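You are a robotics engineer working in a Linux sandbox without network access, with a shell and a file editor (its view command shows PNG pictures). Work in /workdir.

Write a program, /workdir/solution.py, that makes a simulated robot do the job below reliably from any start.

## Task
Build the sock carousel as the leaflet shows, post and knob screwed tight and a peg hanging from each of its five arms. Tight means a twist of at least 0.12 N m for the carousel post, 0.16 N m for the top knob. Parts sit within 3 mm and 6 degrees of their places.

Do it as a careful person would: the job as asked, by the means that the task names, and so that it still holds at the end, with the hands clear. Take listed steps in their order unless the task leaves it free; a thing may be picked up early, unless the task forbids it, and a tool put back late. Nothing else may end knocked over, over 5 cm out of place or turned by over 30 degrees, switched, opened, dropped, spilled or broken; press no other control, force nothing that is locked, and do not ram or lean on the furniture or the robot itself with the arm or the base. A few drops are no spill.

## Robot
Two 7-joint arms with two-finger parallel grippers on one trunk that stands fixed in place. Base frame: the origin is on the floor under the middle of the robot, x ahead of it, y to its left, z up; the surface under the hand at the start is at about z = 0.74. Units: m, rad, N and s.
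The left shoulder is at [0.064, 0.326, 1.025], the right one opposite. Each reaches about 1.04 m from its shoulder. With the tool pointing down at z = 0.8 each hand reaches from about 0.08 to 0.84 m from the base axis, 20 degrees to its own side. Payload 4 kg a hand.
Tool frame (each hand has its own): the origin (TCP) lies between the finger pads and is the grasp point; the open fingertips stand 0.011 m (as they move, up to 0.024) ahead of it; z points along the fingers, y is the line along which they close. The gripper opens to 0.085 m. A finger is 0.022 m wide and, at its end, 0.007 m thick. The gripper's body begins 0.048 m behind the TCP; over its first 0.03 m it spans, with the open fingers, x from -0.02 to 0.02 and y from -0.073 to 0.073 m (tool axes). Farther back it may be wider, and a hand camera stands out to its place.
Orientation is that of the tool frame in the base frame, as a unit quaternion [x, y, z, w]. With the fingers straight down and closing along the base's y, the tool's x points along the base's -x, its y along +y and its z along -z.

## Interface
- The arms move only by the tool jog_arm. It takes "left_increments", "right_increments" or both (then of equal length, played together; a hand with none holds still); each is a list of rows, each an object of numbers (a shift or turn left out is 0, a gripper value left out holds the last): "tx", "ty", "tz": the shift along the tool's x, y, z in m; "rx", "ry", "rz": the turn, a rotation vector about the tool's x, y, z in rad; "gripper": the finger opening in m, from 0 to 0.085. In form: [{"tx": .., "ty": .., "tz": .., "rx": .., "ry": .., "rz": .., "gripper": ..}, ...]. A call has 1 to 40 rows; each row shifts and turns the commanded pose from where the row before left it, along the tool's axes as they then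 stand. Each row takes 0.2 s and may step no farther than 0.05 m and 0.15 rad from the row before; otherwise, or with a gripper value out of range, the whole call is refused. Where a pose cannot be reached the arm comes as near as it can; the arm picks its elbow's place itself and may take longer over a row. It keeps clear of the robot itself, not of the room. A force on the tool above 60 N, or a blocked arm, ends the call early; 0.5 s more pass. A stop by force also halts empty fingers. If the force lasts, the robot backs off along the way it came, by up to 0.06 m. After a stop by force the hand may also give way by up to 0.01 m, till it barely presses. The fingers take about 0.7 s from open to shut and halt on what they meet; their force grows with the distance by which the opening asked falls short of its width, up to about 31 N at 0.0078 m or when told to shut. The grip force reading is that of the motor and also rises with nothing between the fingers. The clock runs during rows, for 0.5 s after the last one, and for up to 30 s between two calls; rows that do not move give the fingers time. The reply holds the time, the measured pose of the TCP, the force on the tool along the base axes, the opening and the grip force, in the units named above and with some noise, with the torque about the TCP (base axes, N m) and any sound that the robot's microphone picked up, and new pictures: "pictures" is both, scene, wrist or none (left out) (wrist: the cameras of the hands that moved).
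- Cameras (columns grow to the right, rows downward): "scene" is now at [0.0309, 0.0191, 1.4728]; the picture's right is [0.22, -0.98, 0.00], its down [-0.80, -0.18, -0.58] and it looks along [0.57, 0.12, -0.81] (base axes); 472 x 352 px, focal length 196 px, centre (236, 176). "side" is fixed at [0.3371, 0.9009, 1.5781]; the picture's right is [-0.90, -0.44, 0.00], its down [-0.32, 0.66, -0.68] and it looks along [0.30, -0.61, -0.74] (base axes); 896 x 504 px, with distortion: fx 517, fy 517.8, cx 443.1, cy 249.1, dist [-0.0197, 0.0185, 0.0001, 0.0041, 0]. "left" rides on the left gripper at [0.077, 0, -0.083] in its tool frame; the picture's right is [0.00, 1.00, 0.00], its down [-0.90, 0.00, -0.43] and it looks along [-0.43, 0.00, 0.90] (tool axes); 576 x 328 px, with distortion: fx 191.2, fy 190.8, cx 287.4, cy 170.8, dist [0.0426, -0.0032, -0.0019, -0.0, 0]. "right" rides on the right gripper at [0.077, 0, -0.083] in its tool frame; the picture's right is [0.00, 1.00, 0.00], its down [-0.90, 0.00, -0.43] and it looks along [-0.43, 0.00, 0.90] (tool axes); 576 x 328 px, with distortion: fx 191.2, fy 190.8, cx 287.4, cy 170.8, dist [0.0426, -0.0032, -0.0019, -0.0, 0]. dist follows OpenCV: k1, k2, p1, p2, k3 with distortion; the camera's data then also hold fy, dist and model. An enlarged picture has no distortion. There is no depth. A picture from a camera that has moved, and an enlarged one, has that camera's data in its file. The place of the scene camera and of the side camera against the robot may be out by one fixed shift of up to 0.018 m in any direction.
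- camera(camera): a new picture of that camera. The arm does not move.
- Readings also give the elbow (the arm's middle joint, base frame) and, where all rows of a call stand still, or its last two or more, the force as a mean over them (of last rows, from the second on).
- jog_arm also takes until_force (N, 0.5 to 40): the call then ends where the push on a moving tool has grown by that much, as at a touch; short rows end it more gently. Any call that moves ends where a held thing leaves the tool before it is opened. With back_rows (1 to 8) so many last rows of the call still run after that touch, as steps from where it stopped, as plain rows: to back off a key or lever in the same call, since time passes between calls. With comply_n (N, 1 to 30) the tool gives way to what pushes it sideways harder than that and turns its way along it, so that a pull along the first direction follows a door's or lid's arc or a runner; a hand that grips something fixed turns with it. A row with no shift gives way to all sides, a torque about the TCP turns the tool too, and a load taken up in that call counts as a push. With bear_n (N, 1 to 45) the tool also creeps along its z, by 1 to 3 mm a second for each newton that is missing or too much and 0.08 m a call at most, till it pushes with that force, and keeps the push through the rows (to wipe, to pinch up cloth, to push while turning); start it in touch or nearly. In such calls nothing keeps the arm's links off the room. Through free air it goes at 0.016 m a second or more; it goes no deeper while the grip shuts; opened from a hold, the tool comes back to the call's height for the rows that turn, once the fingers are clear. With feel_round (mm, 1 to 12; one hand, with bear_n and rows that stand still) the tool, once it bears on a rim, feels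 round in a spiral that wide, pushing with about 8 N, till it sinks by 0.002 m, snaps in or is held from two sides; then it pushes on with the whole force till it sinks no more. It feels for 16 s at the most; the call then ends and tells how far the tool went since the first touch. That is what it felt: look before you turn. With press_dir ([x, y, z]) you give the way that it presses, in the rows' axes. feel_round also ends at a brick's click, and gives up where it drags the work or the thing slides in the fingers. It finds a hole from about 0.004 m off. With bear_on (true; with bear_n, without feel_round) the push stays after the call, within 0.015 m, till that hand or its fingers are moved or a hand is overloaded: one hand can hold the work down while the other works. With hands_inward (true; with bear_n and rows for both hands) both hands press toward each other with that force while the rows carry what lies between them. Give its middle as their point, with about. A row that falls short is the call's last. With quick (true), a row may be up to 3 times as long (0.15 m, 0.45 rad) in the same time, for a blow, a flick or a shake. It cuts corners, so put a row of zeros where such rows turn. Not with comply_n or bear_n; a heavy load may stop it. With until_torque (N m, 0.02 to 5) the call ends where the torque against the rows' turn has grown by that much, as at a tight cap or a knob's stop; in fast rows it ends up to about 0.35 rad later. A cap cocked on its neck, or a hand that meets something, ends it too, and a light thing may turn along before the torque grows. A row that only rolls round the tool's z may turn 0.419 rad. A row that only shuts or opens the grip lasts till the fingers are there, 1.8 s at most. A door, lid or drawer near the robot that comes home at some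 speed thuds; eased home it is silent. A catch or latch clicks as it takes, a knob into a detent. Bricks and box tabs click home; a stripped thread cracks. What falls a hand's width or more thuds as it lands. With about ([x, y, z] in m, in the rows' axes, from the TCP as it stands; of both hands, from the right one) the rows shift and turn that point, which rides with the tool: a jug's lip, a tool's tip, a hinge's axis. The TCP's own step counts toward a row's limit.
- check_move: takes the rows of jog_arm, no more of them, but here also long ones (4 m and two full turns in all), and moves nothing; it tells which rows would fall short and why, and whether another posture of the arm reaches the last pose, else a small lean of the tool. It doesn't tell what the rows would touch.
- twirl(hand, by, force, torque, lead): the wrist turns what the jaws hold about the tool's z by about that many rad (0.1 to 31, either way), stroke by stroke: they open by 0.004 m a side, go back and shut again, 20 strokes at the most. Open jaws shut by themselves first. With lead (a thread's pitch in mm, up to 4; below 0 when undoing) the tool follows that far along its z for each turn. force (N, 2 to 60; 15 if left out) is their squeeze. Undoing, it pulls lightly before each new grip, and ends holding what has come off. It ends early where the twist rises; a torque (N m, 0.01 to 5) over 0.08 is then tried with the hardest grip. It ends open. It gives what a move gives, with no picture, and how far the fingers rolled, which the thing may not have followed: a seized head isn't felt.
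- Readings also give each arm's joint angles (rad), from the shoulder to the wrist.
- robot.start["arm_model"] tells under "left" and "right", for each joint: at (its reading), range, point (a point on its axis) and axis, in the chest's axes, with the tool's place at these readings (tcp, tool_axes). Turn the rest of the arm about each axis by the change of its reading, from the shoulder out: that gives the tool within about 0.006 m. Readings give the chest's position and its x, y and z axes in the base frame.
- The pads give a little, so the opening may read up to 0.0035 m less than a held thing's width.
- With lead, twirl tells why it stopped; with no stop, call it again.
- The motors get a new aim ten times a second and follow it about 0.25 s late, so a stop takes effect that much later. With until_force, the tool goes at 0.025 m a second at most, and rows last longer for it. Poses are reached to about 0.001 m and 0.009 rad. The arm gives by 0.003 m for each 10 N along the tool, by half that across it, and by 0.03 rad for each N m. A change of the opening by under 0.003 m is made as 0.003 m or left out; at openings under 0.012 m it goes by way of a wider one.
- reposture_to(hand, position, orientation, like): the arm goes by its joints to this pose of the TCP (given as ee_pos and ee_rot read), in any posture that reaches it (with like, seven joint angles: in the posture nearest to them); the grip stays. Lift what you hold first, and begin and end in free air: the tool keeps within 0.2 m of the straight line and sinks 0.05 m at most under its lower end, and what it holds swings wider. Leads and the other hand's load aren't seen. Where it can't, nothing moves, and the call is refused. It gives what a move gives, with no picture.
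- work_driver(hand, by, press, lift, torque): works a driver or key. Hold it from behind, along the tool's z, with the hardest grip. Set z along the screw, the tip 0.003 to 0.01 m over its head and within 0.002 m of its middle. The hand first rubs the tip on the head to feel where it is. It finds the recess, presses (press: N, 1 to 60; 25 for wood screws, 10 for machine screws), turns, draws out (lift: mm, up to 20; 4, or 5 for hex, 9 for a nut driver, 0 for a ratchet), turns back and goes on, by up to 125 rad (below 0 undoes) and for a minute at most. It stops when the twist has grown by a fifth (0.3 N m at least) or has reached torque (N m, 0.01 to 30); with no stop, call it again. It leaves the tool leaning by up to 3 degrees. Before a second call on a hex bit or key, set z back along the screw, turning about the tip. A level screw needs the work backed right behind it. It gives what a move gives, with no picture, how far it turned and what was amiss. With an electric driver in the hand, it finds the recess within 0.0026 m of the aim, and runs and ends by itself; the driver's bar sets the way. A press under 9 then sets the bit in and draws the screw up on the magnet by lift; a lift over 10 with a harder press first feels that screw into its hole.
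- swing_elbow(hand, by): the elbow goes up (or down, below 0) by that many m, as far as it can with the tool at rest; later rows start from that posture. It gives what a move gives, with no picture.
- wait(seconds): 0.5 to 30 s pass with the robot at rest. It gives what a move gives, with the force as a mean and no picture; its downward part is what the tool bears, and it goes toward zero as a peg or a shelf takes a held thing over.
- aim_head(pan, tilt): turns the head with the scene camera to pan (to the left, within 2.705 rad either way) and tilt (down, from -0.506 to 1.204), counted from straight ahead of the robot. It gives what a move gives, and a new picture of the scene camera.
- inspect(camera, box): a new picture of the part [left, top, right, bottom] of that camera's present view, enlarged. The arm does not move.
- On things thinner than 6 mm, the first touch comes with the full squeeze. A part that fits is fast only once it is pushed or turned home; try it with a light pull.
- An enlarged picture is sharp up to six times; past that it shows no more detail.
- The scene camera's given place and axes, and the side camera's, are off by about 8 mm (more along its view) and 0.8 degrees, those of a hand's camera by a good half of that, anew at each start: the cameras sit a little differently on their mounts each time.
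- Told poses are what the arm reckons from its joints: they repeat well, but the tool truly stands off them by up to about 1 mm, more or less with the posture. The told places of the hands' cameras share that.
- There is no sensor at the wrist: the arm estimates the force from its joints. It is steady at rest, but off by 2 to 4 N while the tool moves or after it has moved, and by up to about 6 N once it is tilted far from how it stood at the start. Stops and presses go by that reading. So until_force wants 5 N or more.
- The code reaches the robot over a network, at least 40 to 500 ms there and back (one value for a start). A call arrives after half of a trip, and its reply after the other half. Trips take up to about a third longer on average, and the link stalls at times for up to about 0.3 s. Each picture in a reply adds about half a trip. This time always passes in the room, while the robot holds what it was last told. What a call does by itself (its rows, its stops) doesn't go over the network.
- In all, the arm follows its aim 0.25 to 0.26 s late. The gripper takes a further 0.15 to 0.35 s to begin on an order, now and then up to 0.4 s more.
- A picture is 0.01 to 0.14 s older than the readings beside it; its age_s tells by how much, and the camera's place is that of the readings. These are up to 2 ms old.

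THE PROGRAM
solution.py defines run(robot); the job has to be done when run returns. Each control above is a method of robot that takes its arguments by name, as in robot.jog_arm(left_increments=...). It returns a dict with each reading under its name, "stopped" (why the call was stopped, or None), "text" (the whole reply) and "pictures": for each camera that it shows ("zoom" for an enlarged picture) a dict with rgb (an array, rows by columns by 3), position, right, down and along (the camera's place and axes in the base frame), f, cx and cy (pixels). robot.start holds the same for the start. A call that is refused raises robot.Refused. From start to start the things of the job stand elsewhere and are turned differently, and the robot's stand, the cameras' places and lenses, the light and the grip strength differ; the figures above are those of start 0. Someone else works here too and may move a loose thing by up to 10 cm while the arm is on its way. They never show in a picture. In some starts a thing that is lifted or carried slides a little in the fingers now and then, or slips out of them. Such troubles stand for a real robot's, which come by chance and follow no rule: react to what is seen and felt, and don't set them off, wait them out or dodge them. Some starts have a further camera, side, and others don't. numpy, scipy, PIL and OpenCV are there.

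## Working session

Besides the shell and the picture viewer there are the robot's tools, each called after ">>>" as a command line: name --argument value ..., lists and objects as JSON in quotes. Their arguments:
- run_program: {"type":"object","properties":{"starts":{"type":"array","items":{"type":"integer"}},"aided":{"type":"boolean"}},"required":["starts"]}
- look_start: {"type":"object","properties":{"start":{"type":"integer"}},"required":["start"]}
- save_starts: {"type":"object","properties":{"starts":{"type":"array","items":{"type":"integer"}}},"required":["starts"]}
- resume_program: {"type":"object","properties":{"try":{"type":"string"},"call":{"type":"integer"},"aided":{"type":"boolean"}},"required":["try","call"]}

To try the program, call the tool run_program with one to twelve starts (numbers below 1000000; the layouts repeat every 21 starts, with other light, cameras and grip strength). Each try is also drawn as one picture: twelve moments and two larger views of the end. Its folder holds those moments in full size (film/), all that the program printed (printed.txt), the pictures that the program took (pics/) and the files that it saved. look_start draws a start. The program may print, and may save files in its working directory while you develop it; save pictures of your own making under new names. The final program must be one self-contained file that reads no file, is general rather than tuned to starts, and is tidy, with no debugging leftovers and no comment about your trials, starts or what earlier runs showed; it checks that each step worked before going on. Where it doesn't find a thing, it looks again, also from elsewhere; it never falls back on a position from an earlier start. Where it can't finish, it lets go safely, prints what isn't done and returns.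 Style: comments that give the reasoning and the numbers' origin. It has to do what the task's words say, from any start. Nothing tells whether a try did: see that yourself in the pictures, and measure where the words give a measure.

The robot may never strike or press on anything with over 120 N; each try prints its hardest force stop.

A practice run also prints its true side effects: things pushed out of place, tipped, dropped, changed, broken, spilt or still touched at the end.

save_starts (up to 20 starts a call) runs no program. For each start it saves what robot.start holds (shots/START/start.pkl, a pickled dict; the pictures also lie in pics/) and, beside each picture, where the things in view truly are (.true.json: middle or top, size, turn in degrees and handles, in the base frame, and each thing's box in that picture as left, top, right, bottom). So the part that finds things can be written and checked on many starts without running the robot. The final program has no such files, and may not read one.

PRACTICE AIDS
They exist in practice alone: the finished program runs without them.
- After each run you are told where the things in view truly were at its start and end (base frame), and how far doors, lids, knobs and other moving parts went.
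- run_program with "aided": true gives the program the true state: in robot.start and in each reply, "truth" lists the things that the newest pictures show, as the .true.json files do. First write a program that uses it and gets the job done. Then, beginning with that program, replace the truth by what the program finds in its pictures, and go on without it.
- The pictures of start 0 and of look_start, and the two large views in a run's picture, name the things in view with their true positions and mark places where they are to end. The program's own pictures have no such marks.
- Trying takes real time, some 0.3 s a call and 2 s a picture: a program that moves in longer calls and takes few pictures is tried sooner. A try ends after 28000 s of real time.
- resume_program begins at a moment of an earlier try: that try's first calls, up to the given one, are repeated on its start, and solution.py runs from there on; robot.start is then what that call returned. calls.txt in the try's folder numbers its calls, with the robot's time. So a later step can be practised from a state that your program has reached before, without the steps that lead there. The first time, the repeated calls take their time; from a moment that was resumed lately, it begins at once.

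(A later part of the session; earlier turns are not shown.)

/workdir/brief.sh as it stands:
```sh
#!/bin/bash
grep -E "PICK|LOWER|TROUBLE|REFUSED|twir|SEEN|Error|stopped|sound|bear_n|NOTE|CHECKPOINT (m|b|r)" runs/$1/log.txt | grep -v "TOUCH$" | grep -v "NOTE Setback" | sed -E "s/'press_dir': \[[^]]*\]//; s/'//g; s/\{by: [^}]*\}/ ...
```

View /workdir/v/a.png

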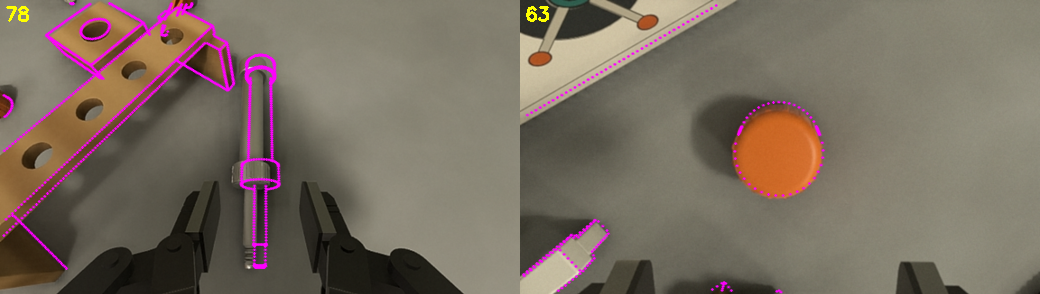

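View /workdir/runs/024_start15/film.png

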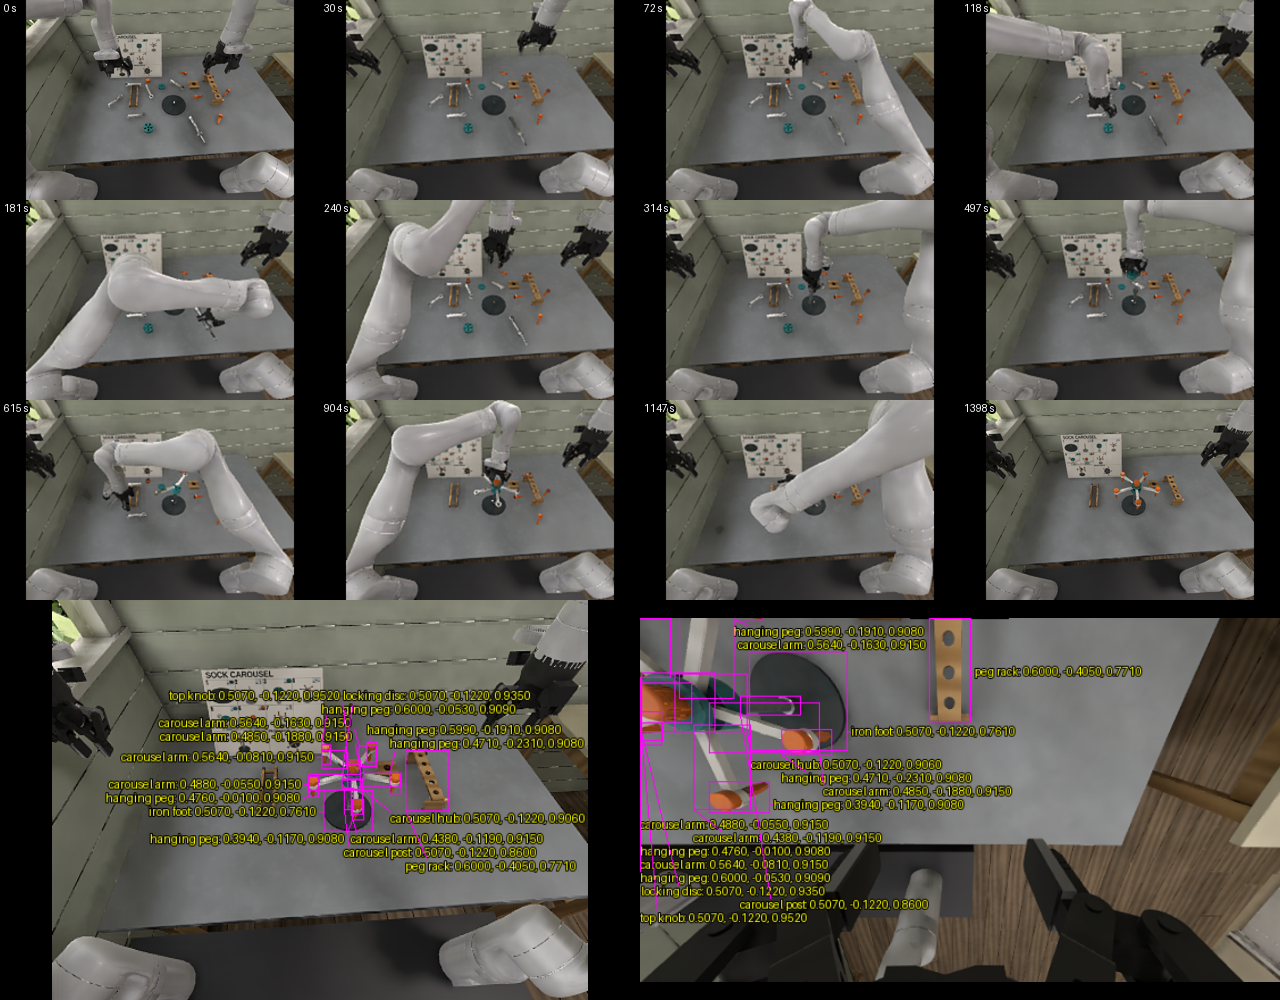

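View /workdir/v/a.png

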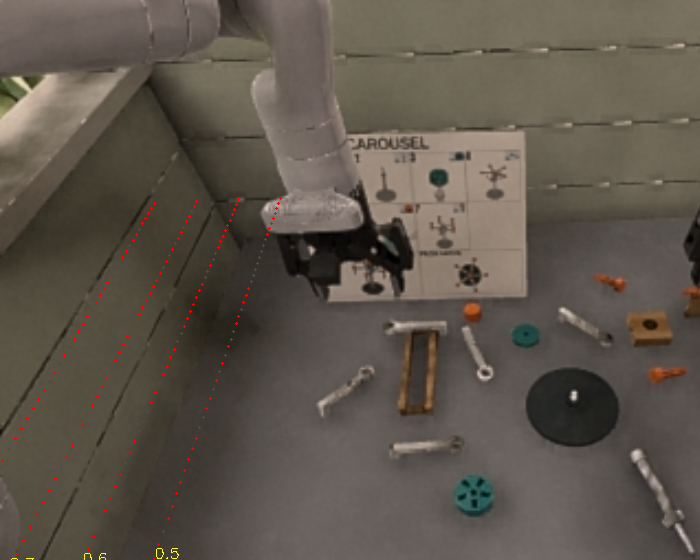

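View /workdir/v/b.png

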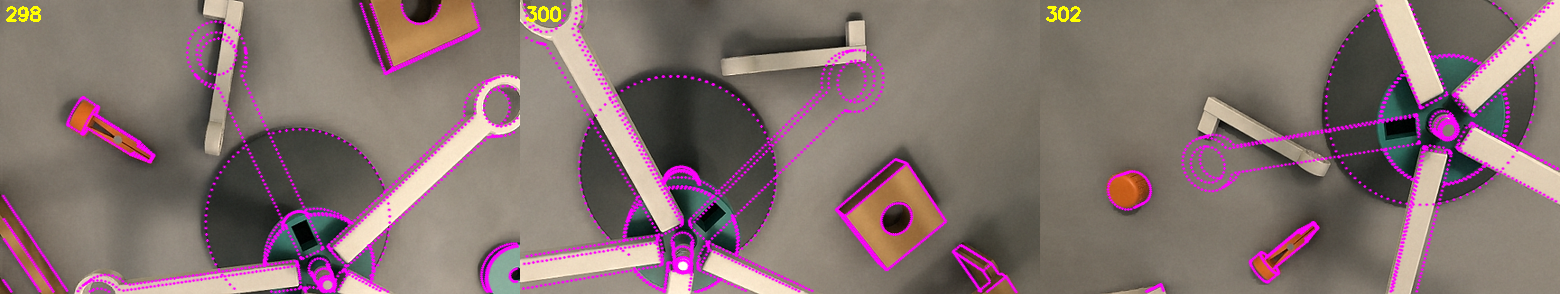

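```bash
cd /workdir && awk '/#27[0-9]\]/{f=1} /#305\]/{f=0} f' runs/024_start16/log.txt | grep -vE "search v2(6|7[0-6])" | sed -E "s/ +/ /g; s/'press_dir': \[[^]]*\]//" | cut -c1-190 | head -50; ./brief.sh 024_start16 170 | awk '/#30[2-9]\]/{f=1} f' | grep -v twir | head -40
```

```text
[ 851.0 #270] repo l {} [0.6872, 0.2851, 0.9336] [ 0.71 -0.17 0.11] F [0.9, -0.7, 0.3] Tz 0.24 w 0.0344 
[ 852.3 #271] repo l {} [0.6864, 0.2957, 0.8845] [ 0.07 0.21 -0.05] F [-0.6, -0.3, 0.3] Tz 0.11 w 0.0344 
[ 852.3 #272] PICK left arm(on rails 0.77) at [685.33 323.81 757.73] grasp [30.55 0. 16.48] tilt 21/20 open 34 way 1 -> seat [617.81 61.7 918.5 ] cost 0.74
[ 856.6 #273] repo l {} [0.6928, 0.2662, 0.8695] [ 0.55 0.13 -0.2 ] F [0.9, -0.6, 0.6] Tz 0.25 w 0.0344 
[ 857.9 #274] repo l {} [0.6891, 0.2916, 0.804] [ 0.13 0.09 -0.57] F [0.3, -0.2, 0.0] Tz 0.31 w 0.0344 
[ 860.0 #275] jog_ l {'until_force': 10} [0.688, 0.302, 0.7774] F [0.6, 0.2, 0.0] Tz 0.32 w 0.0344 
[ 861.4 #276] jog_ l {} [0.688, 0.3019, 0.7775] F [1.1, 0.0, 0.0] Tz 0.41 w 0.012 
[ 863.7 #277] jog_ l {} [0.6873, 0.3025, 0.8585] F [0.4, -1.0, -0.2] Tz 0.05 w 0.012 
[ 863.7 #277] CHECKPOINT holding arm
[ 866.5 #278] repo l {} [0.6569, 0.3039, 1.0701] [-0.43 0.09 0.1 ] F [0.1, 1.3, 0.1] Tz 0.13 w 0.012 
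[ 870.4 #279] repo l {} [0.6623, 0.0633, 0.9736] [-0.46 -0.48 0.72] F [0.0, 0.3, -1.4] Tz 0.35 w 0.012 
[ 870.4 #281] search v281 arm moved [1.73 0.12 0.71] [-0.62 0.82 0.39] support 0.77/146
[ 870.4 #281] search v281 arm moved [0.85 0.05 1.12] [-0.95 1. 0.34] support 0.86/146
[ 870.4 #281] fit v281 arm moved [-0.05 -0.05 0.02] [-0.2 0. -0. ] support 0.86/197
[ 870.4 #281] search v280 hub moved [-0.71 0.33 0.2 ] [-0. -0. 0.05] support 0.92/141
[ 873.1 #282] jog_ l {} [0.6463, 0.0642, 0.973] F [0.3, -0.7, -2.0] Tz 0.43 w 0.012 
[ 874.1 #283] repo l {} [0.6456, 0.0638, 0.9558] [-0.32 0.59 -0.52] F [-0.5, -0.3, -1.0] Tz 0.33 w 0.012 
[ 876.2 #284] jog_ l {'until_force': 7.0} [0.6463, 0.0636, 0.9508] F [0.1, -0.4, -0.1] Tz 0.25 w 0.012 stopped in row 7 (left hand): TOUCH
[ 876.2 #284] LOWER [0. 0. 0.] above 16.5 of 18.0 nose [ 0.22 0.15 16.63]
[ 878.5 #285] jog_ l {'bear_n': 10, 'comply_n': 4, } [0.6474, 0.0633, 0.9482] F [0.4, 0.9, 8.1] Tz 0.26 w 0.012 
[ 880.8 #286] jog_ l {'bear_n': 10, 'comply_n': 4, } [0.6481, 0.0634, 0.9442] F [1.4, 0.1, 7.9] Tz 0.29 w 0.012 
[ 883.1 #287] jog_ l {'bear_n': 10, 'comply_n': 4, } [0.6487, 0.0635, 0.94] F [2.7, 0.0, 7.7] Tz 0.27 w 0.012 
[ 885.3 #288] jog_ l {'bear_n': 10, 'comply_n': 4, } [0.6491, 0.0636, 0.9353] F [3.5, 0.1, 8.0] Tz 0.27 w 0.012 
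[ 887.6 #289] jog_ l {'bear_n': 10, 'comply_n': 4, } [0.6491, 0.0634, 0.9305] F [3.1, 0.5, 7.6] Tz 0.31 w 0.012 
[ 889.9 #290] jog_ l {'bear_n': 10, 'comply_n': 4, } [0.6486, 0.0633, 0.9248] F [2.5, 0.8, 7.3] Tz 0.32 w 0.012 
[ 892.2 #291] jog_ l {'bear_n': 10, 'comply_n': 4, } [0.6479, 0.0634, 0.9195] F [1.0, 1.0, 7.4] Tz 0.46 w 0.012 
[ 894.5 #292] jog_ l {'bear_n': 10, 'comply_n': 4, } [0.6478, 0.0629, 0.9163] F [0.6, 1.5, 8.7] Tz 0.44 w 0.012 
[ 896.8 #293] jog_ l {'bear_n': 10, 'comply_n': 4, } [0.6476, 0.0628, 0.915] F [-0.5, 1.9, 9.1] Tz 0.42 w 0.012 
[ 897.7 #294] repo l {} [0.6473, 0.0626, 0.9149] [-0.3 -0.2 -0.1] F [-1.1, 0.7, -0.2] Tz 0.45 w 0.012 
[ 899.0 #295] SEEN carousel arm [0.736, 0.078, 0.75] 146.0 85
[ 899.0 #295] jog_ l {} [0.6473, 0.0627, 0.9149] F [-0.4, 0.3, -0.8] Tz 0.49 w 0.0224 heard: thud
[ 901.2 #296] jog_ l {} [0.6265, 0.061, 0.9716] F [0.2, 0.0, -1.1] Tz 0.27 w 0.0224 
[ 909.1 #297] repo l {} [0.6093, 0.0902, 1.0813] [-0.43 0.05 -0.12] F [-0.2, -0.4, -1.5] Tz 0.33 w 0.0224 
[ 909.1 #298] search v298 arm moved [-4.83 10.41 7.14] [ 0.47 -6.91 10.3 ] support 0.21/242
[ 914.9 #299] repo l {} [0.6178, 0.0551, 1.0855] [-0.11 0.06 -0.29] F [-0.4, -1.7, -0.4] Tz 0.29 w 0.0224 
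[ 914.9 #300] search v300 arm moved [-2.31 -9.94 -5.81] [0. 0.42 7.47] support 0.18/216
[ 924.4 #301] repo l {} [0.6409, 0.1083, 1.0858] [-0.12 0.26 0.01] F [-0.5, -1.0, -0.6] Tz 0.14 w 0.0224 
[ 924.4 #302] search v302 arm moved [-1.32 4.54 -7.43] [-0.1 6.64 -5.12] support 0.24/246
[ 924.4 #302] TROUBLE neither hand can get a view
[ 924.4 #302] NOTE Setback: neither hand can get a view.
[ 930.0 #303] repo l {} [0.5722, 0.0746, 1.1115] [-0.07 0.02 0.5 ] F [1.0, -0.3, -0.8] Tz 0.31 w 0.0224 
[ 930.0 #304] search v304 foot moved [ 1.56 -0.12 0.39] [-0. 0. 0.] support 0.72/90
[ 930.0 #304] MOUNT arm
[ 924.4 #302] TROUBLE neither hand can get a view
[ 985.3 #322] PICK left arm(on its left 0.78) at [736.47 77.45 750.09] grasp [ 31.21 -19.81 6. ] tilt 15/16 open 34 way 1 -> on its left [411.67 196.93 746.84] cost 1.79
[1006.9 #329] SEEN carousel arm [0.441, 0.24, 0.779] 60.0 89
[1009.8 #332] SEEN carousel arm [0.441, 0.24, 0.754] 60.0 90
[1011.4 #333] LOWER [0. 0. 0.] above 0.0 of 0.0 nose [-0.34 0.23 -0.04]
[1015.4 #335] CP moved arm
[1028.2 #338] PICK left arm(on its left 0.84) at [439.87 238.48 747.99] grasp [ 42.19 -20.65 6. ] tilt 35/50 open 34 way 1 -> on end [357.4 41.5 746.6] cost 6.11
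[1052.8 #349] LOWER [0. 0. 0.] above -0.3 of 0.0 nose [-0.08 -0.28 -0.54]
[1056.6 #351] CP moved arm
[1071.2 #357] PICK left arm(on end 0.96) at [357.97 35.28 797.67] grasp [55.21 19.81 6. ] tilt 68/90 open 34 way 1 -> seat [618.66 61.93 918.5 ] cost 5.45
[1097.6 #368] LOWER [0. 0. 0.] above -0.3 of 18.0 nose [ 0.03 0.15 -0.07]
[1106.2 #373] CP mounted arm
[1112.7 #377] PICK left disc(upright 0.86) at [ 480.2 -100.88 745.67] grasp [ 0. 0. 22.59] tilt 1/0 open 75 way 1 -> seat [600.95 61.31 930.5 ] cost 0.25
[1139.8 #389] LOWER [0. 0. 0.] above 0.8 of 22.0 nose [ 0.08 -0.78 0.75]
[1150.8 #393] CP mounted disc
[1161.5 #397] PICK left knob(upright 0.86) at [872.19 101.78 752.12] grasp [-6.53 3.77 29.07] tilt 31/30 open 54 way 1 -> upright [ 479.99 -100.01 740. ] cost 0.53
[1183.8 #405] SEEN top knob [0.48, -0.1, 0.781] -32.0 0
[1186.5 #408] SEEN top knob [0.481, -0.099, 0.755] -33.0 2
[1188.4 #409] LOWER [0. 0. 0.] above 1.0 of 0.0 nose [ 0.21 -0.01 0.99]
[1191.8 #411] CP moved knob
[1197.2 #414] PICK left knob(upright 0.87) at [480.55 -99.9 752.29] grasp [ 0. 0. 25.09] tilt 0/0 open 54 way 1 -> seat [598.89 61.62 940.5 ] cost 0.04
[1222.5 #426] LOWER [0. 0. 0.] above 7.5 of 12.0 nose [-0.6 -0.23 7.46]
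[1432.2 #438] CP mounted knob
[1445.3 #441] PICK left peg(lying 0.79) at [ 406.59 -295.64 749.3 ] grasp [ 0. 11.31 20.47] tilt 40/40 open 48 way 1 -> seat [636.28 -48.77 939.19] cost 1.93
[1456.4 #446] REFUSED reposture_to {hand: left, position: [0.639, -0.037, 1.026], like: [0.157, 0.924, -0.356, 0.737, -0.409, 1.405, -1.677]} it found no way there; nothi
[1476.8 #453] LOWER [0. 0. 0.] above -2.9 of 47.0 nose [ 0.02 1.27 -2.91]
[1485.6 #457] CP mounted peg
[1503.7 #462] PICK right peg(lying 0.82) at [ 410.35 -128.83 749.87] grasp [ 0. 11.94 17.02] tilt 30/50 open 48 way 1 -> seat [506.98 -6.55 939.15] cost 2.11
[1532.7 #474] LOWER [0. 0. 0.] above -2.4 of 47.0 nose [-0.46 0.44 -2.31]
[1539.6 #478] CP mounted peg
[1552.0 #482] PICK right peg(lying 0.80) at [419.9 2.21 749.48] grasp [ 0. 11.94 17.02] tilt 31/50 open 48 way 1 -> seat [715.37 58.75 939.62] cost 2.16
[1568.4 #487] REFUSED reposture_to {hand: right, position: [0.715, 0.046, 1.023], like: [0.11, 1.013, -0.342, 0.684, -0.574, 1.243, -1.722]} it found no way there; nothin
[1585.6 #494] LOWER [0. 0. 0.] above -2.5 of 47.0 nose [-0.06 0.28 -2.45]
[1594.6 #498] CP mounted peg
[1611.4 #502] PICK left peg(lying 0.85) at [726.64 170.39 749.8 ] grasp [ 4.28 15.96 13.02] tilt 18/70 open 48 way 1 -> seat [639.3 169. 939.37] cost 2.46
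[1622.8 #507] REFUSED reposture_to {hand: left, position: [0.641, 0.187, 1.018], like: [-0.392, 0.991, -0.357, 1.076, -0.868, 1.537, -1.105]} it found no way there; nothi
[1622.8 #507] REFUSED reposture_to {hand: left, position: [0.652, 0.184, 1.018], like: [-0.203, 0.962, -0.353, 0.727, -0.451, 1.674, 0.658]} it found no way there; nothin
[1646.5 #515] LOWER [0. 0. 0.] above -3.1 of 47.0 nose [-1.36 -0.73 -3.24]
[1655.5 #520] CP mounted peg
[1669.0 #524] PICK left peg(lying 0.84) at [400.77 120.37 749.45] grasp [ 0. 12.4 9.19] tilt 1/80 open 48 way 1 -> seat [509.36 130.38 939.32] cost 2.61
```

View /workdir/v/a.png

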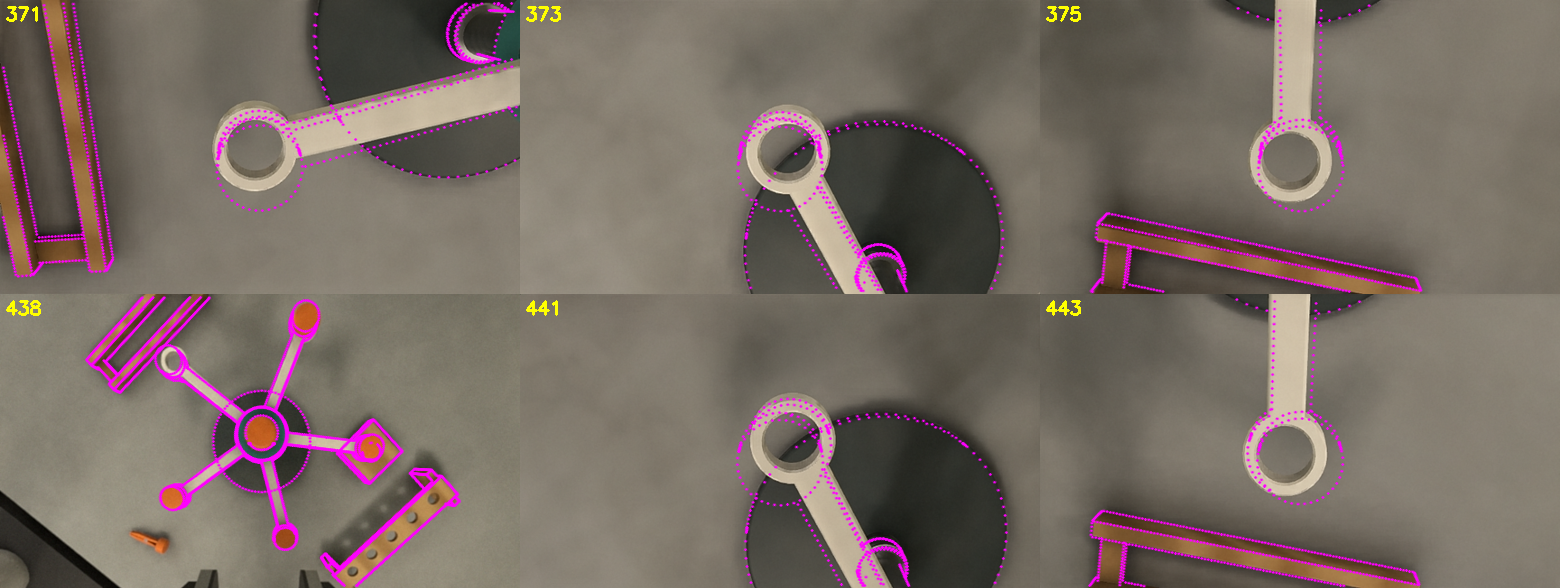

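View /workdir/v/a.png

```text
The path /workdir/v/a.png does not exist. Please provide a valid path.
```

```bash
cd /workdir; ls; wc -l src/*; cat mk.py; cat devhook.py; cat ed.py; cat stress.py
```

```text
brief.sh
dev.py
devhook.py
ed.py
ex
mk.py
pics
runs
shots
show.py
solution.py
src
src_023
start0
stress.py
tools.py
v
    14 src/00_head.py
   204 src/10_geometry.py
   188 src/20_parts.py
   398 src/30_vision.py
   191 src/40_world.py
   187 src/50_arms.py
   359 src/60_planning.py
   118 src/70_looking.py
   176 src/80_handling.py
   190 src/90_job.py
  2025 total
import sys,glob,base64
src=''.join(open(f).read() for f in sorted(glob.glob('/workdir/src/*.py')))
if len(sys.argv)>1:
    src+=open('/workdir/devhook.py').read()
    for f in sys.argv[1:]:
        if f.endswith('.pkl'): src+='RESUME = %r\n'%base64.b64encode(open(f,'rb').read())
        elif f!='-': src+=open(f).read()
open('/workdir/solution.py','w').write(src)
compile(src,'s','exec')

# ======== development hooks
import sys, pickle, time, traceback, base64
np.set_printoptions(precision=2, suppress=True, linewidth=200)
LOG = open("log.txt", "w")
CLOCK = [0.0, 0]
def log(*a):
    print("[%6.1f #%d]" % tuple(CLOCK), *a, file=LOG, flush=True)
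def _P(p): return (p.p, p.R)
KINDS = {k.name: k for k in list(globals().values()) if isinstance(k, Kind) and k is not HEM}
def dump_things(ts): return [(t.kind.name, _P(t.pose), t.rest, t.score) for t in ts]
def load_things(ds): return [Thing(KINDS[n], Pose(*p), r, s) for n, p, r, s in ds]
KNOWN = []; JOB = []; TRUTH = []; LAST = {}
def snapshot():
    j = JOB[0]; w = j.world
    return dict(stand=dump_things(w.stand), loose=dump_things(w.loose), built=dump_things(w.built), tumbled=[k.name for k in w.tumbled], extra={k: v for k, v in vars(j).items() if isinstance(v, (bool, int, float, str, set))},
                hands={h.name: dict(lens=_P(h.lens), mount=_P(h.mount), width=h.load_width, load=dump_things([h.load] if h.load else [])) for h in j.hands})
_read = Hand.read
def read(self, reply):
    CLOCK[0] = reply["time_s"]; self.reply = reply
    return _read(self, reply)
Hand.read = read
_init = Explorer.__init__
class Counting:
    def __init__(s, r): LAST.update(r.start); s._r = r; s.start = r.start; s.Refused = r.Refused
    def __getattr__(s, n):
        f = getattr(s._r, n)
        def g(**k):
            try: rep = f(**k)
            except s.Refused as x:
                log("REFUSED", n, {a: np.round(b, 3).tolist() if a in ("position", "like") else b for a, b in k.items() if a in ("hand", "position", "like")}, x); raise
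            CLOCK[1] += 1; CLOCK[0] = rep.get("time_s", CLOCK[0])
            LAST.update(rep)
            if rep.get("truth"):
                TRUTH[:] = rep["truth"]
                for t in TRUTH:
                    if not any(o["name"] == t["name"] and np.linalg.norm(np.subtract(o["centre"], t["centre"])) < 0.006 for o in KNOWN):
                        KNOWN.append(t)
                        if CLOCK[1] > 15 and t["centre"][2] < 0.8: log("SEEN", t["name"], t["centre"], t["yaw"], t["tilt"])
            h = k.get("hand") or k.get("camera") or ("left" if "left_increments" in k else "right")
            if n not in ("inspect", "camera") and h in ("left", "right"):
                o = {a: b for a, b in k.items() if not a.endswith("increments") and a not in ("hand", "orientation", "like", "position")}
                e = "" if n != "reposture_to" else (np.array(rep[h + "_ee_pos"]) - k["position"]) * 1e3
                extra = [l for l in rep["text"].split("\n") if not l.startswith(("left_", "right_", "time_s", "chest", "head pan", "left joints", "right joints"))]
                log("  ", n[:4], h[0], o, rep[h + "_ee_pos"], e, "F", rep[h + "_wrist_force"], "Tz", rep[h + "_wrist_torque"][2], "w", rep[h + "_width"], " | ".join(extra).replace("the force on the tool changed by as much as was asked; the commanded pose now lies on the row's line, as far along as the tool got", "TOUCH")[:500])
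            return rep
        return g
RESUME = None
def init(self, robot):
    r = Counting(robot)
    if RESUME:
        d = pickle.loads(base64.b64decode(RESUME)); CLOCK[1] = d["call"]
        for p in d["pictures"].values(): p["rgb"] = np.zeros((328, 576, 3))
        r.start = {**d["readings"], **robot.start, "arm_model": d["arm_model"], "pictures": d["pictures"], "chest position": d["readings"]["chest position"], "chest axes": d["readings"]["chest axes"]}
    _init(self, r); JOB[:] = [self]
    if RESUME:
        st = d["state"]; w = self.world
        w.stand, w.loose, w.built = [load_things(st[k]) for k in ("stand", "loose", "built")]; w.tumbled = {KINDS[n] for n in st["tumbled"]}
        for h in self.hands:
            x = st["hands"][h.name]; h.lens, h.mount = Pose(*x["lens"]), Pose(*x["mount"]); h.load = (load_things(x["load"]) or [None])[0]; h.load_width = x.get("width", 0)
        for k, v in st.get("extra", {}).items(): setattr(self, k, v)
def checkpoint(tag=""):
    j = JOB[0]; s = j.robot.start
    log("CHECKPOINT", tag)
    pickle.dump(dict(call=CLOCK[1], state=snapshot(), arm_model=s["arm_model"], readings={k: v for k, v in LAST.items() if k not in ("pictures", "truth", "arm_model")},
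                     pictures={n: {k: (np.asarray(v).tolist()) for k, v in s["pictures"][n].items() if k != "rgb"} for n in ("left", "right")}), open("c%04d.pkl" % CLOCK[1], "wb"))
Explorer.__init__ = init
_view = View.__init__
def view_init(self, picture, hand):
    _view(self, picture, hand); self.n = CLOCK[1]
    pic = {k: v for k, v in picture.items() if k != "rgb"}
    pickle.dump(dict(pic=pic, png=cv2.imencode(".png", picture["rgb"])[1], hand=hand.name, pose=_P(hand.pose), opening=hand.opening,
                     state=snapshot(), truth=list(TRUTH)), open("v%04d.pkl" % CLOCK[1], "wb"))
View.__init__ = view_init
_search = search
def search(view, shape, pose, spread, *a, **k):
    r = _search(view, shape, pose, spread, *a, **k)
    if sys._getframe(1).f_code.co_name == "measure": return r
    name = next((n for n, kk in KINDS.items() if kk.shape is shape), "?")
    log("search", "v%d" % view.n, name, "moved", (r.pose(shape.middle) - pose(shape.middle)) * 1e3, np.degrees(Rotation.from_matrix(r.pose.R @ pose.R.T).as_rotvec()), "support %.2f/%d" % (r.support, r.count))
    return r
_fit_lens = fit_lens
def fit_lens(mount, sightings, guess):
    r = _fit_lens(mount, sightings, guess); d = mount.inv() @ r[0]
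    if len(sightings) > 6: log("lens", (r[0].p - mount.p) * 1e3, Rotation.from_matrix(d.R).as_rotvec() * 1e3, "point", r[1] * 1e3, "miss", r[2] * 1e3)
    return r
_fit = fit
def fit(views, shape, pose, spread, *a, **k):
    r = _fit(views, shape, pose, spread, *a, **k)
    if sys._getframe(1).f_code.co_name not in ("search", "find_leaflet"):
        name = next((n for n, kk in KINDS.items() if kk.shape is shape), "?")
        log("fit   ", "v%d" % views[0].n, name, "moved", (r.pose(shape.middle) - pose(shape.middle)) * 1e3, np.degrees(Rotation.from_matrix(r.pose.R @ pose.R.T).as_rotvec()), "support %.2f/%d" % (r.support, r.count))
    return r
def describe(m):
    a, b = m.thing.pose @ m.grasp, m.seat.pose @ m.grasp
    return "%s %s(%s %.2f) at %s grasp %s tilt %.0f/%.0f open %.0f way %d -> %s %s cost %.2f" % (m.hand.name, m.thing.kind.name, m.thing.rest, m.thing.score, m.thing.middle * 1e3, m.grasp.p * 1e3,
        np.degrees(np.arccos(-a.R[2, 2])), np.degrees(np.arccos(min(1, -b.R[2, 2]))), m.opening * 1e3, len(m.way_out), m.seat.rest or "seat", m.seat.pose.p * 1e3, m.cost)
_pick = Handler.pick
def pick(self, move):
    log("PICK", describe(move)); return _pick(self, move)
Handler.pick = pick
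_tinit = Trouble.__init__
def tinit(self, *a):
    log("TROUBLE", *a); _tinit(self, *a)
Trouble.__init__ = tinit
def tr(*names):
    log("truth", [(t["name"], t["centre"], t["yaw"], t["tilt"]) for t in TRUTH if any(n in t["name"] for n in names)])
_mount = Builder.mount
def mount(self, kind):
    log("MOUNT", kind.name); n = len(self.world.built); _mount(self, kind)
    if len(self.world.built) > n: log("truth high", [(t["name"].split()[-1], t["centre"], t["yaw"], t["tilt"]) for t in TRUTH if t["centre"][2] > 0.8])
    checkpoint(("mounted " if len(self.world.built) > n else "moved ") + kind.name)
Builder.mount = mount
_bear = Builder.get_bearings
def get_bearings(self):
    if not RESUME: _bear(self); checkpoint('bearings')
Builder.get_bearings = get_bearings
_print = print
def print(*a, **k):
    if "file" in k: return _print(*a, **k)
    log("NOTE", *a)
    if not str(a[0]).startswith("Setback"): _print(*a)
_run = run
def run(robot):
    try: _run(robot)
    except Exception as x: log(traceback.format_exc()); _print("Error", x)
    pickle.dump(snapshot(), open("end.pkl", "wb")); log("END cpu", time.process_time())
_lower = Handler.lower
def lower(self, hand, seat, offset=0 * UP):
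    r = _lower(self, hand, seat, offset); log("LOWER", offset * 1e3, "above %.1f of %.1f" % (r * 1e3, seat.depth * 1e3), "nose", (seat.pose.inv()(hand.held.pose(hand.load.kind.nose)) - hand.load.kind.nose) * 1e3); return r
Handler.lower = lower
_insert = Handler.insert
def insert(self, hand, seat):
    checkpoint("holding " + hand.load.kind.name); return _insert(self, hand, seat)
Handler.insert = insert
def sub(f,a,b,n=1):
    f=f if '.' in f else next(x for x in __import__('glob').glob('/workdir/src/*.py') if '/'+f in x)
    s=open(f).read(); assert s.count(a)>=1,(f,a); open(f,'w').write(s.replace(a,b,n))
def between(f,a,b,new):
    f=f if '.' in f else next(x for x in __import__('glob').glob('/workdir/src/*.py') if '/'+f in x)
    s=open(f).read(); i=s.index(a); j=s.index(b,i) if b else len(s); open(f,'w').write(s[:i]+new+s[j:])
# development only: lets go of carried parts now and then, to practise the recovery
RNG = np.random.default_rng(int(time.time() * 1e3) % 2**31); DOOM = {}; DROPS = [0]
def let_go(hand):
    log("FORCED DROP", hand.load.kind.name, hand.held.middle * 1e3); DROPS[0] += 1; DOOM.clear()
    hand.robot.jog_arm(**{hand.name + "_increments": [{"gripper": min(hand.opening + 0.012, 0.085)}]})
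    hand.robot.wait(seconds=1)
    hand.read(hand.robot.jog_arm(**{hand.name + "_increments": [{"gripper": 0.0}]}))
_pick2 = Handler.pick
def pick2(self, move):
    DOOM.clear(); _pick2(self, move)
    if RNG.random() < CHANCE:
        DOOM["left"] = RNG.choice([0, 1, 1, 1, 2, 2])
        if not DOOM["left"]: let_go(move.hand)
Handler.pick = pick2
_go = Hand.go
def go(self, pose, joints, splits=2):
    if self.load and DOOM and splits == 2:
        DOOM["left"] -= 1
        if DOOM["left"] <= 0:
            q = self.joints + RNG.uniform(0.1, 0.9) * (joints - self.joints); DOOM.clear()
            _go(self, self.chain.forward(q)[0], q); let_go(self)
    return _go(self, pose, joints, splits)
Hand.go = go
CHANCE = 0.35
```

```bash
cd /workdir; cat src/80_handling.py
```

```text
# ---------------------------------------------------------------- handling

TOUCH = 7.0  # N; the force reading wanders by up to 4 N while the tool moves
SEATED = 3 * MM  # heights are known to about 1.5 mm each from the camera and from the arm
# Where to aim when a part does not go in. The narrowest mouth, the knob's, takes it from about 0.8 mm off,
# which rings of six round the seen place cover without a gap. At no offset, it is looked at afresh.
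PECKS = [0 * UP] + [r * MM * about_z(np.radians(first + a))[:, 0] for r, first in (
    (0, 0), (1.2, 0), (0, 0), (2.1, 30), (2.4, 0)) for a in ((0, 180, 60, 240, 120, 300) if r else (0,))]


class Handler(Explorer):
    """Picks things up and puts them in their seats, looking again before each contact."""

    attempt = None  # the move that is under way

    def approach(self, move):
        """Brings the hand before its thing and looks; gives the move as it has to be made now, if there is one."""
        for _ in range(4):
            hand, thing, self.attempt = move.hand, move.thing, move
            pose = thing.pose @ move.grasp
            self.work_with(hand)
            hand.set_fingers(move.opening)
            self.travel(hand, backed(pose, LOOK_BACK), pose, pose.shifted(move.way_out[-1]))
            self.world.observe(hand.photo(thing.middle, thing.shape.radius + 0.035))
            seen = [t for t in self.world.lying(thing.kind)
                    if t.score > 0.3 and np.linalg.norm(t.middle - thing.middle) < 0.04]
            if not seen:
                self.world.forget(thing)
                self.find(thing.kind, thing.middle)
                return None
            move = move.again(min(seen, key=lambda t: np.linalg.norm(t.middle - thing.middle)))
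            if not move:
                return None
            distance, angle = hand.pose.gap(backed(move.thing.pose @ move.grasp, LOOK_BACK))
            if move.hand is hand and distance < 0.04 and angle < 0.4:
                return move
        raise Trouble(f"the {thing.kind.name} looks different from every side")

    def pinch(self, hand, pose, width, opening):
        """Goes in along the fingers and shuts them; draws back again unless they hold something of that width."""
        if abs(hand.opening - opening) > 2 * MM:
            hand.set_fingers(opening)
        if hand.pose.gap(backed(pose, LOOK_BACK))[0] > 8 * MM or hand.pose.gap(pose)[1] > 0.1:
            hand.settle(backed(pose, LOOK_BACK))
        hand.settle(backed(pose, 0.03))
        stopped = hand.jog(pose, step=5 * MM, until_force=10)["stopped"]
        if not stopped or hand.pose.gap(pose)[0] < 2 * MM:
            hand.set_fingers(0)
        if not hand.grips(width):
            hand.set_fingers(opening)
            hand.jog(backed(hand.pose, LOOK_BACK))
            raise Trouble("the fingers did not get round the part")

    def pick(self, move):
        hand, thing = move.hand, move.thing
        pose = thing.pose @ move.grasp
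        self.pinch(hand, pose, move.width, move.opening)
        self.world.forget(thing)
        # The pads centre the thing between them; along them it stays where it lay.
        held = hand.pose.inv() @ thing.pose
        hand.load, hand.load_width = Thing(thing.kind, move.grasp.inv()), move.width
        hand.load.pose.p[::2] = held.p[::2]
        hand.origin = pose.shifted(move.way_out[-1] - LIFT * UP)
        hand.jog(*[pose.shifted(shift) for shift in move.way_out], step=0.012)

    def measure_load(self, hand, seat, close_up=None):
        """Finds how a part sits in the fingers, where it may have slid or swung, and whether it can still be seated."""
        held, axes, planned = hand.held, hand.pose.R, hand.load.pose
        view = hand.photo(held.pose(held.shape.hull), 12 * MM)
        firm = search(view, held.shape, held.pose, (1.5, 0.8, 1, 0.8, 1.5, 0.8), axes)
        # One that sits as planned has a support of 0.65 or more. One that does not has gone the way of its weight.
        guesses = [held.pose] + [held.pose.turned(turn(swing * axes[:, 1]), hand.pose.p).shifted(-slide * UP)
                                 for swing in (-0.45, 0, 0.45) for slide in (4 * MM, 14 * MM) if firm.support < 0.65]
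        slid = max((search(view, held.shape, guess, (9, 1, 9, 1, 16, 2), axes) for guess in guesses),
                   key=lambda seen: seen.support)
        seen = slid if slid.support > firm.support + 0.08 else firm
        if seen.support < 0.45:
            raise Trouble(f"the {held.kind.name} cannot be made out in the fingers")
        if close_up:
            seen = fit([view, close_up], held.shape, seen.pose, (1, 0.6, 0.6, 0.6, 1, 0.6), axes, 1.5 * MM)
        hand.load.pose = view.tool.inv() @ seen.pose
        distance, angle = planned.gap(hand.load.pose)
        if (distance > 4 * MM or angle > 0.08) and not self.planner.can_seat(hand, seat):
            raise Trouble(f"the {held.kind.name} has slid too far in the fingers")

    def present(self, hand, seat):
        """Holds a part near its seat and finds both in one picture, so that the camera's errors cancel."""
        self.travel(hand, *self.planner.outlook(hand, seat))
        nose, host = hand.load.kind.nose, seat.host
        view = hand.photo((seat.pose(nose) + seat.depth * UP + hand.held.pose(nose)) / 2, 0.04)
        self.measure_load(hand, seat, view)
        view.held = [hand.held]
        seen = self.world.sight(view, host)
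        if seen.support < 0.3:
            raise Trouble(f"the {host.kind.name} is not where it was")
        self.world.follow(host, seen.pose)

    def lower(self, hand, seat, offset=0 * UP):
        """Lowers the held part toward its seat until it touches; gives how far above the seat it stopped."""
        goal = (seat.pose @ Pose(offset)) @ hand.load.pose.inv()
        entry = goal.shifted((seat.depth + HOVER) * UP)
        if hand.pose.gap(entry)[0] > 8 * MM:
            hand.jog(entry.shifted(max(hand.pose.p[2] - entry.p[2], 0) * UP))
        hand.settle(entry)
        hand.jog(goal.shifted(-SEATED * UP), step=2 * MM, until_force=TOUCH)
        return hand.pose.p[2] - goal.p[2]

    def push(self, hand):
        """Bears down on the held part, giving way sideways, for as long as it sinks; gives how far that was."""
        start, sunk = hand.pose.p[2], np.inf
        while sunk > 1.5 * MM:
            before = hand.pose.p[2]
            hand.play([{"tz": 0.0}] * 8, bear_n=10, comply_n=4, press_dir=(-hand.pose.R[2]).tolist())
            sunk = before - hand.pose.p[2]
        # The arm is left aiming deeper than it stands, and would dive when the fingers open.
        hand.settle(hand.pose)
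        return start - hand.pose.p[2]

    def insert(self, hand, seat):
        """Gets the held part into its seat, as far as that goes without turning."""
        for offset in PECKS:
            if not offset.any():
                self.present(hand, seat)
            above = self.lower(hand, seat, offset)
            if above > seat.depth + SEATED / 2:
                # Nothing stands that high, so the part hangs lower in the fingers than it seems to.
                hand.load.pose = hand.pose.inv() @ hand.held.pose.shifted((seat.depth - above) * UP)
                above = seat.depth
            elif seat.thread + SEATED / 2 < above < seat.depth - (SEATED if seat.depth > 0.02 else 0):
                # It may have caught the edge of the opening, or rub on its way down.
                above -= self.push(hand)
            if above < min(seat.thread + SEATED, (seat.thread + seat.depth) / 2):
                return
            hand.jog(hand.pose.shifted((seat.depth + HOVER + 2 * MM - above) * UP), step=4 * MM, until_force=20)
        raise Trouble(f"the {hand.load.kind.name} does not go into its seat")

    def release(self, hand):
        hand.load = None
        if hand.opening < hand.load_width + 5 * MM:
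            hand.set_fingers(hand.load_width + 10 * MM)
        hand.jog(backed(hand.pose, RETREAT), step=0.01)

    def set_down(self, hand, seat):
        """Lays the held part on the table, to be taken again."""
        kind, entry = hand.load.kind, (seat.pose @ hand.load.pose.inv()).shifted(HOVER * UP)
        self.travel(hand, entry.shifted(0.025 * UP), entry)
        self.measure_load(hand, seat)
        self.lower(hand, seat)
        self.release(hand)
        self.world.loose.append(seat.filled(kind))

    def carry(self, move):
        """Picks a thing up and, unless it is bound for the carousel, lays it down; gives the move that was made."""
        move = self.approach(move)
        if move:
            self.attempt = move
            self.pick(move)
            if not move.seat.host:
                self.set_down(move.hand, move.seat)
        return move

    def empty(self, hand):
        """After a setback: puts back what the fingers still hold, and looks where the part has come to lie."""
        if hand.grips(hand.load_width):
            hand.jog(hand.pose.shifted(0.02 * UP), step=5 * MM, until_force=20)
            self.travel(hand, hand.origin.shifted(LIFT * UP), hand.origin)
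            hand.jog(hand.origin, step=4 * MM, until_force=TOUCH)
            lost = hand.held
            self.release(hand)
        else:
            lost, hand.load = hand.held, None
            hand.set_fingers(hand.load_width + 0.02)
        self.world.tumbled.add(lost.kind)
        self.robot.wait(seconds=3)
        self.world.observe(self.look_at(np.r_[lost.middle[:2], TABLE], 0.2))
```

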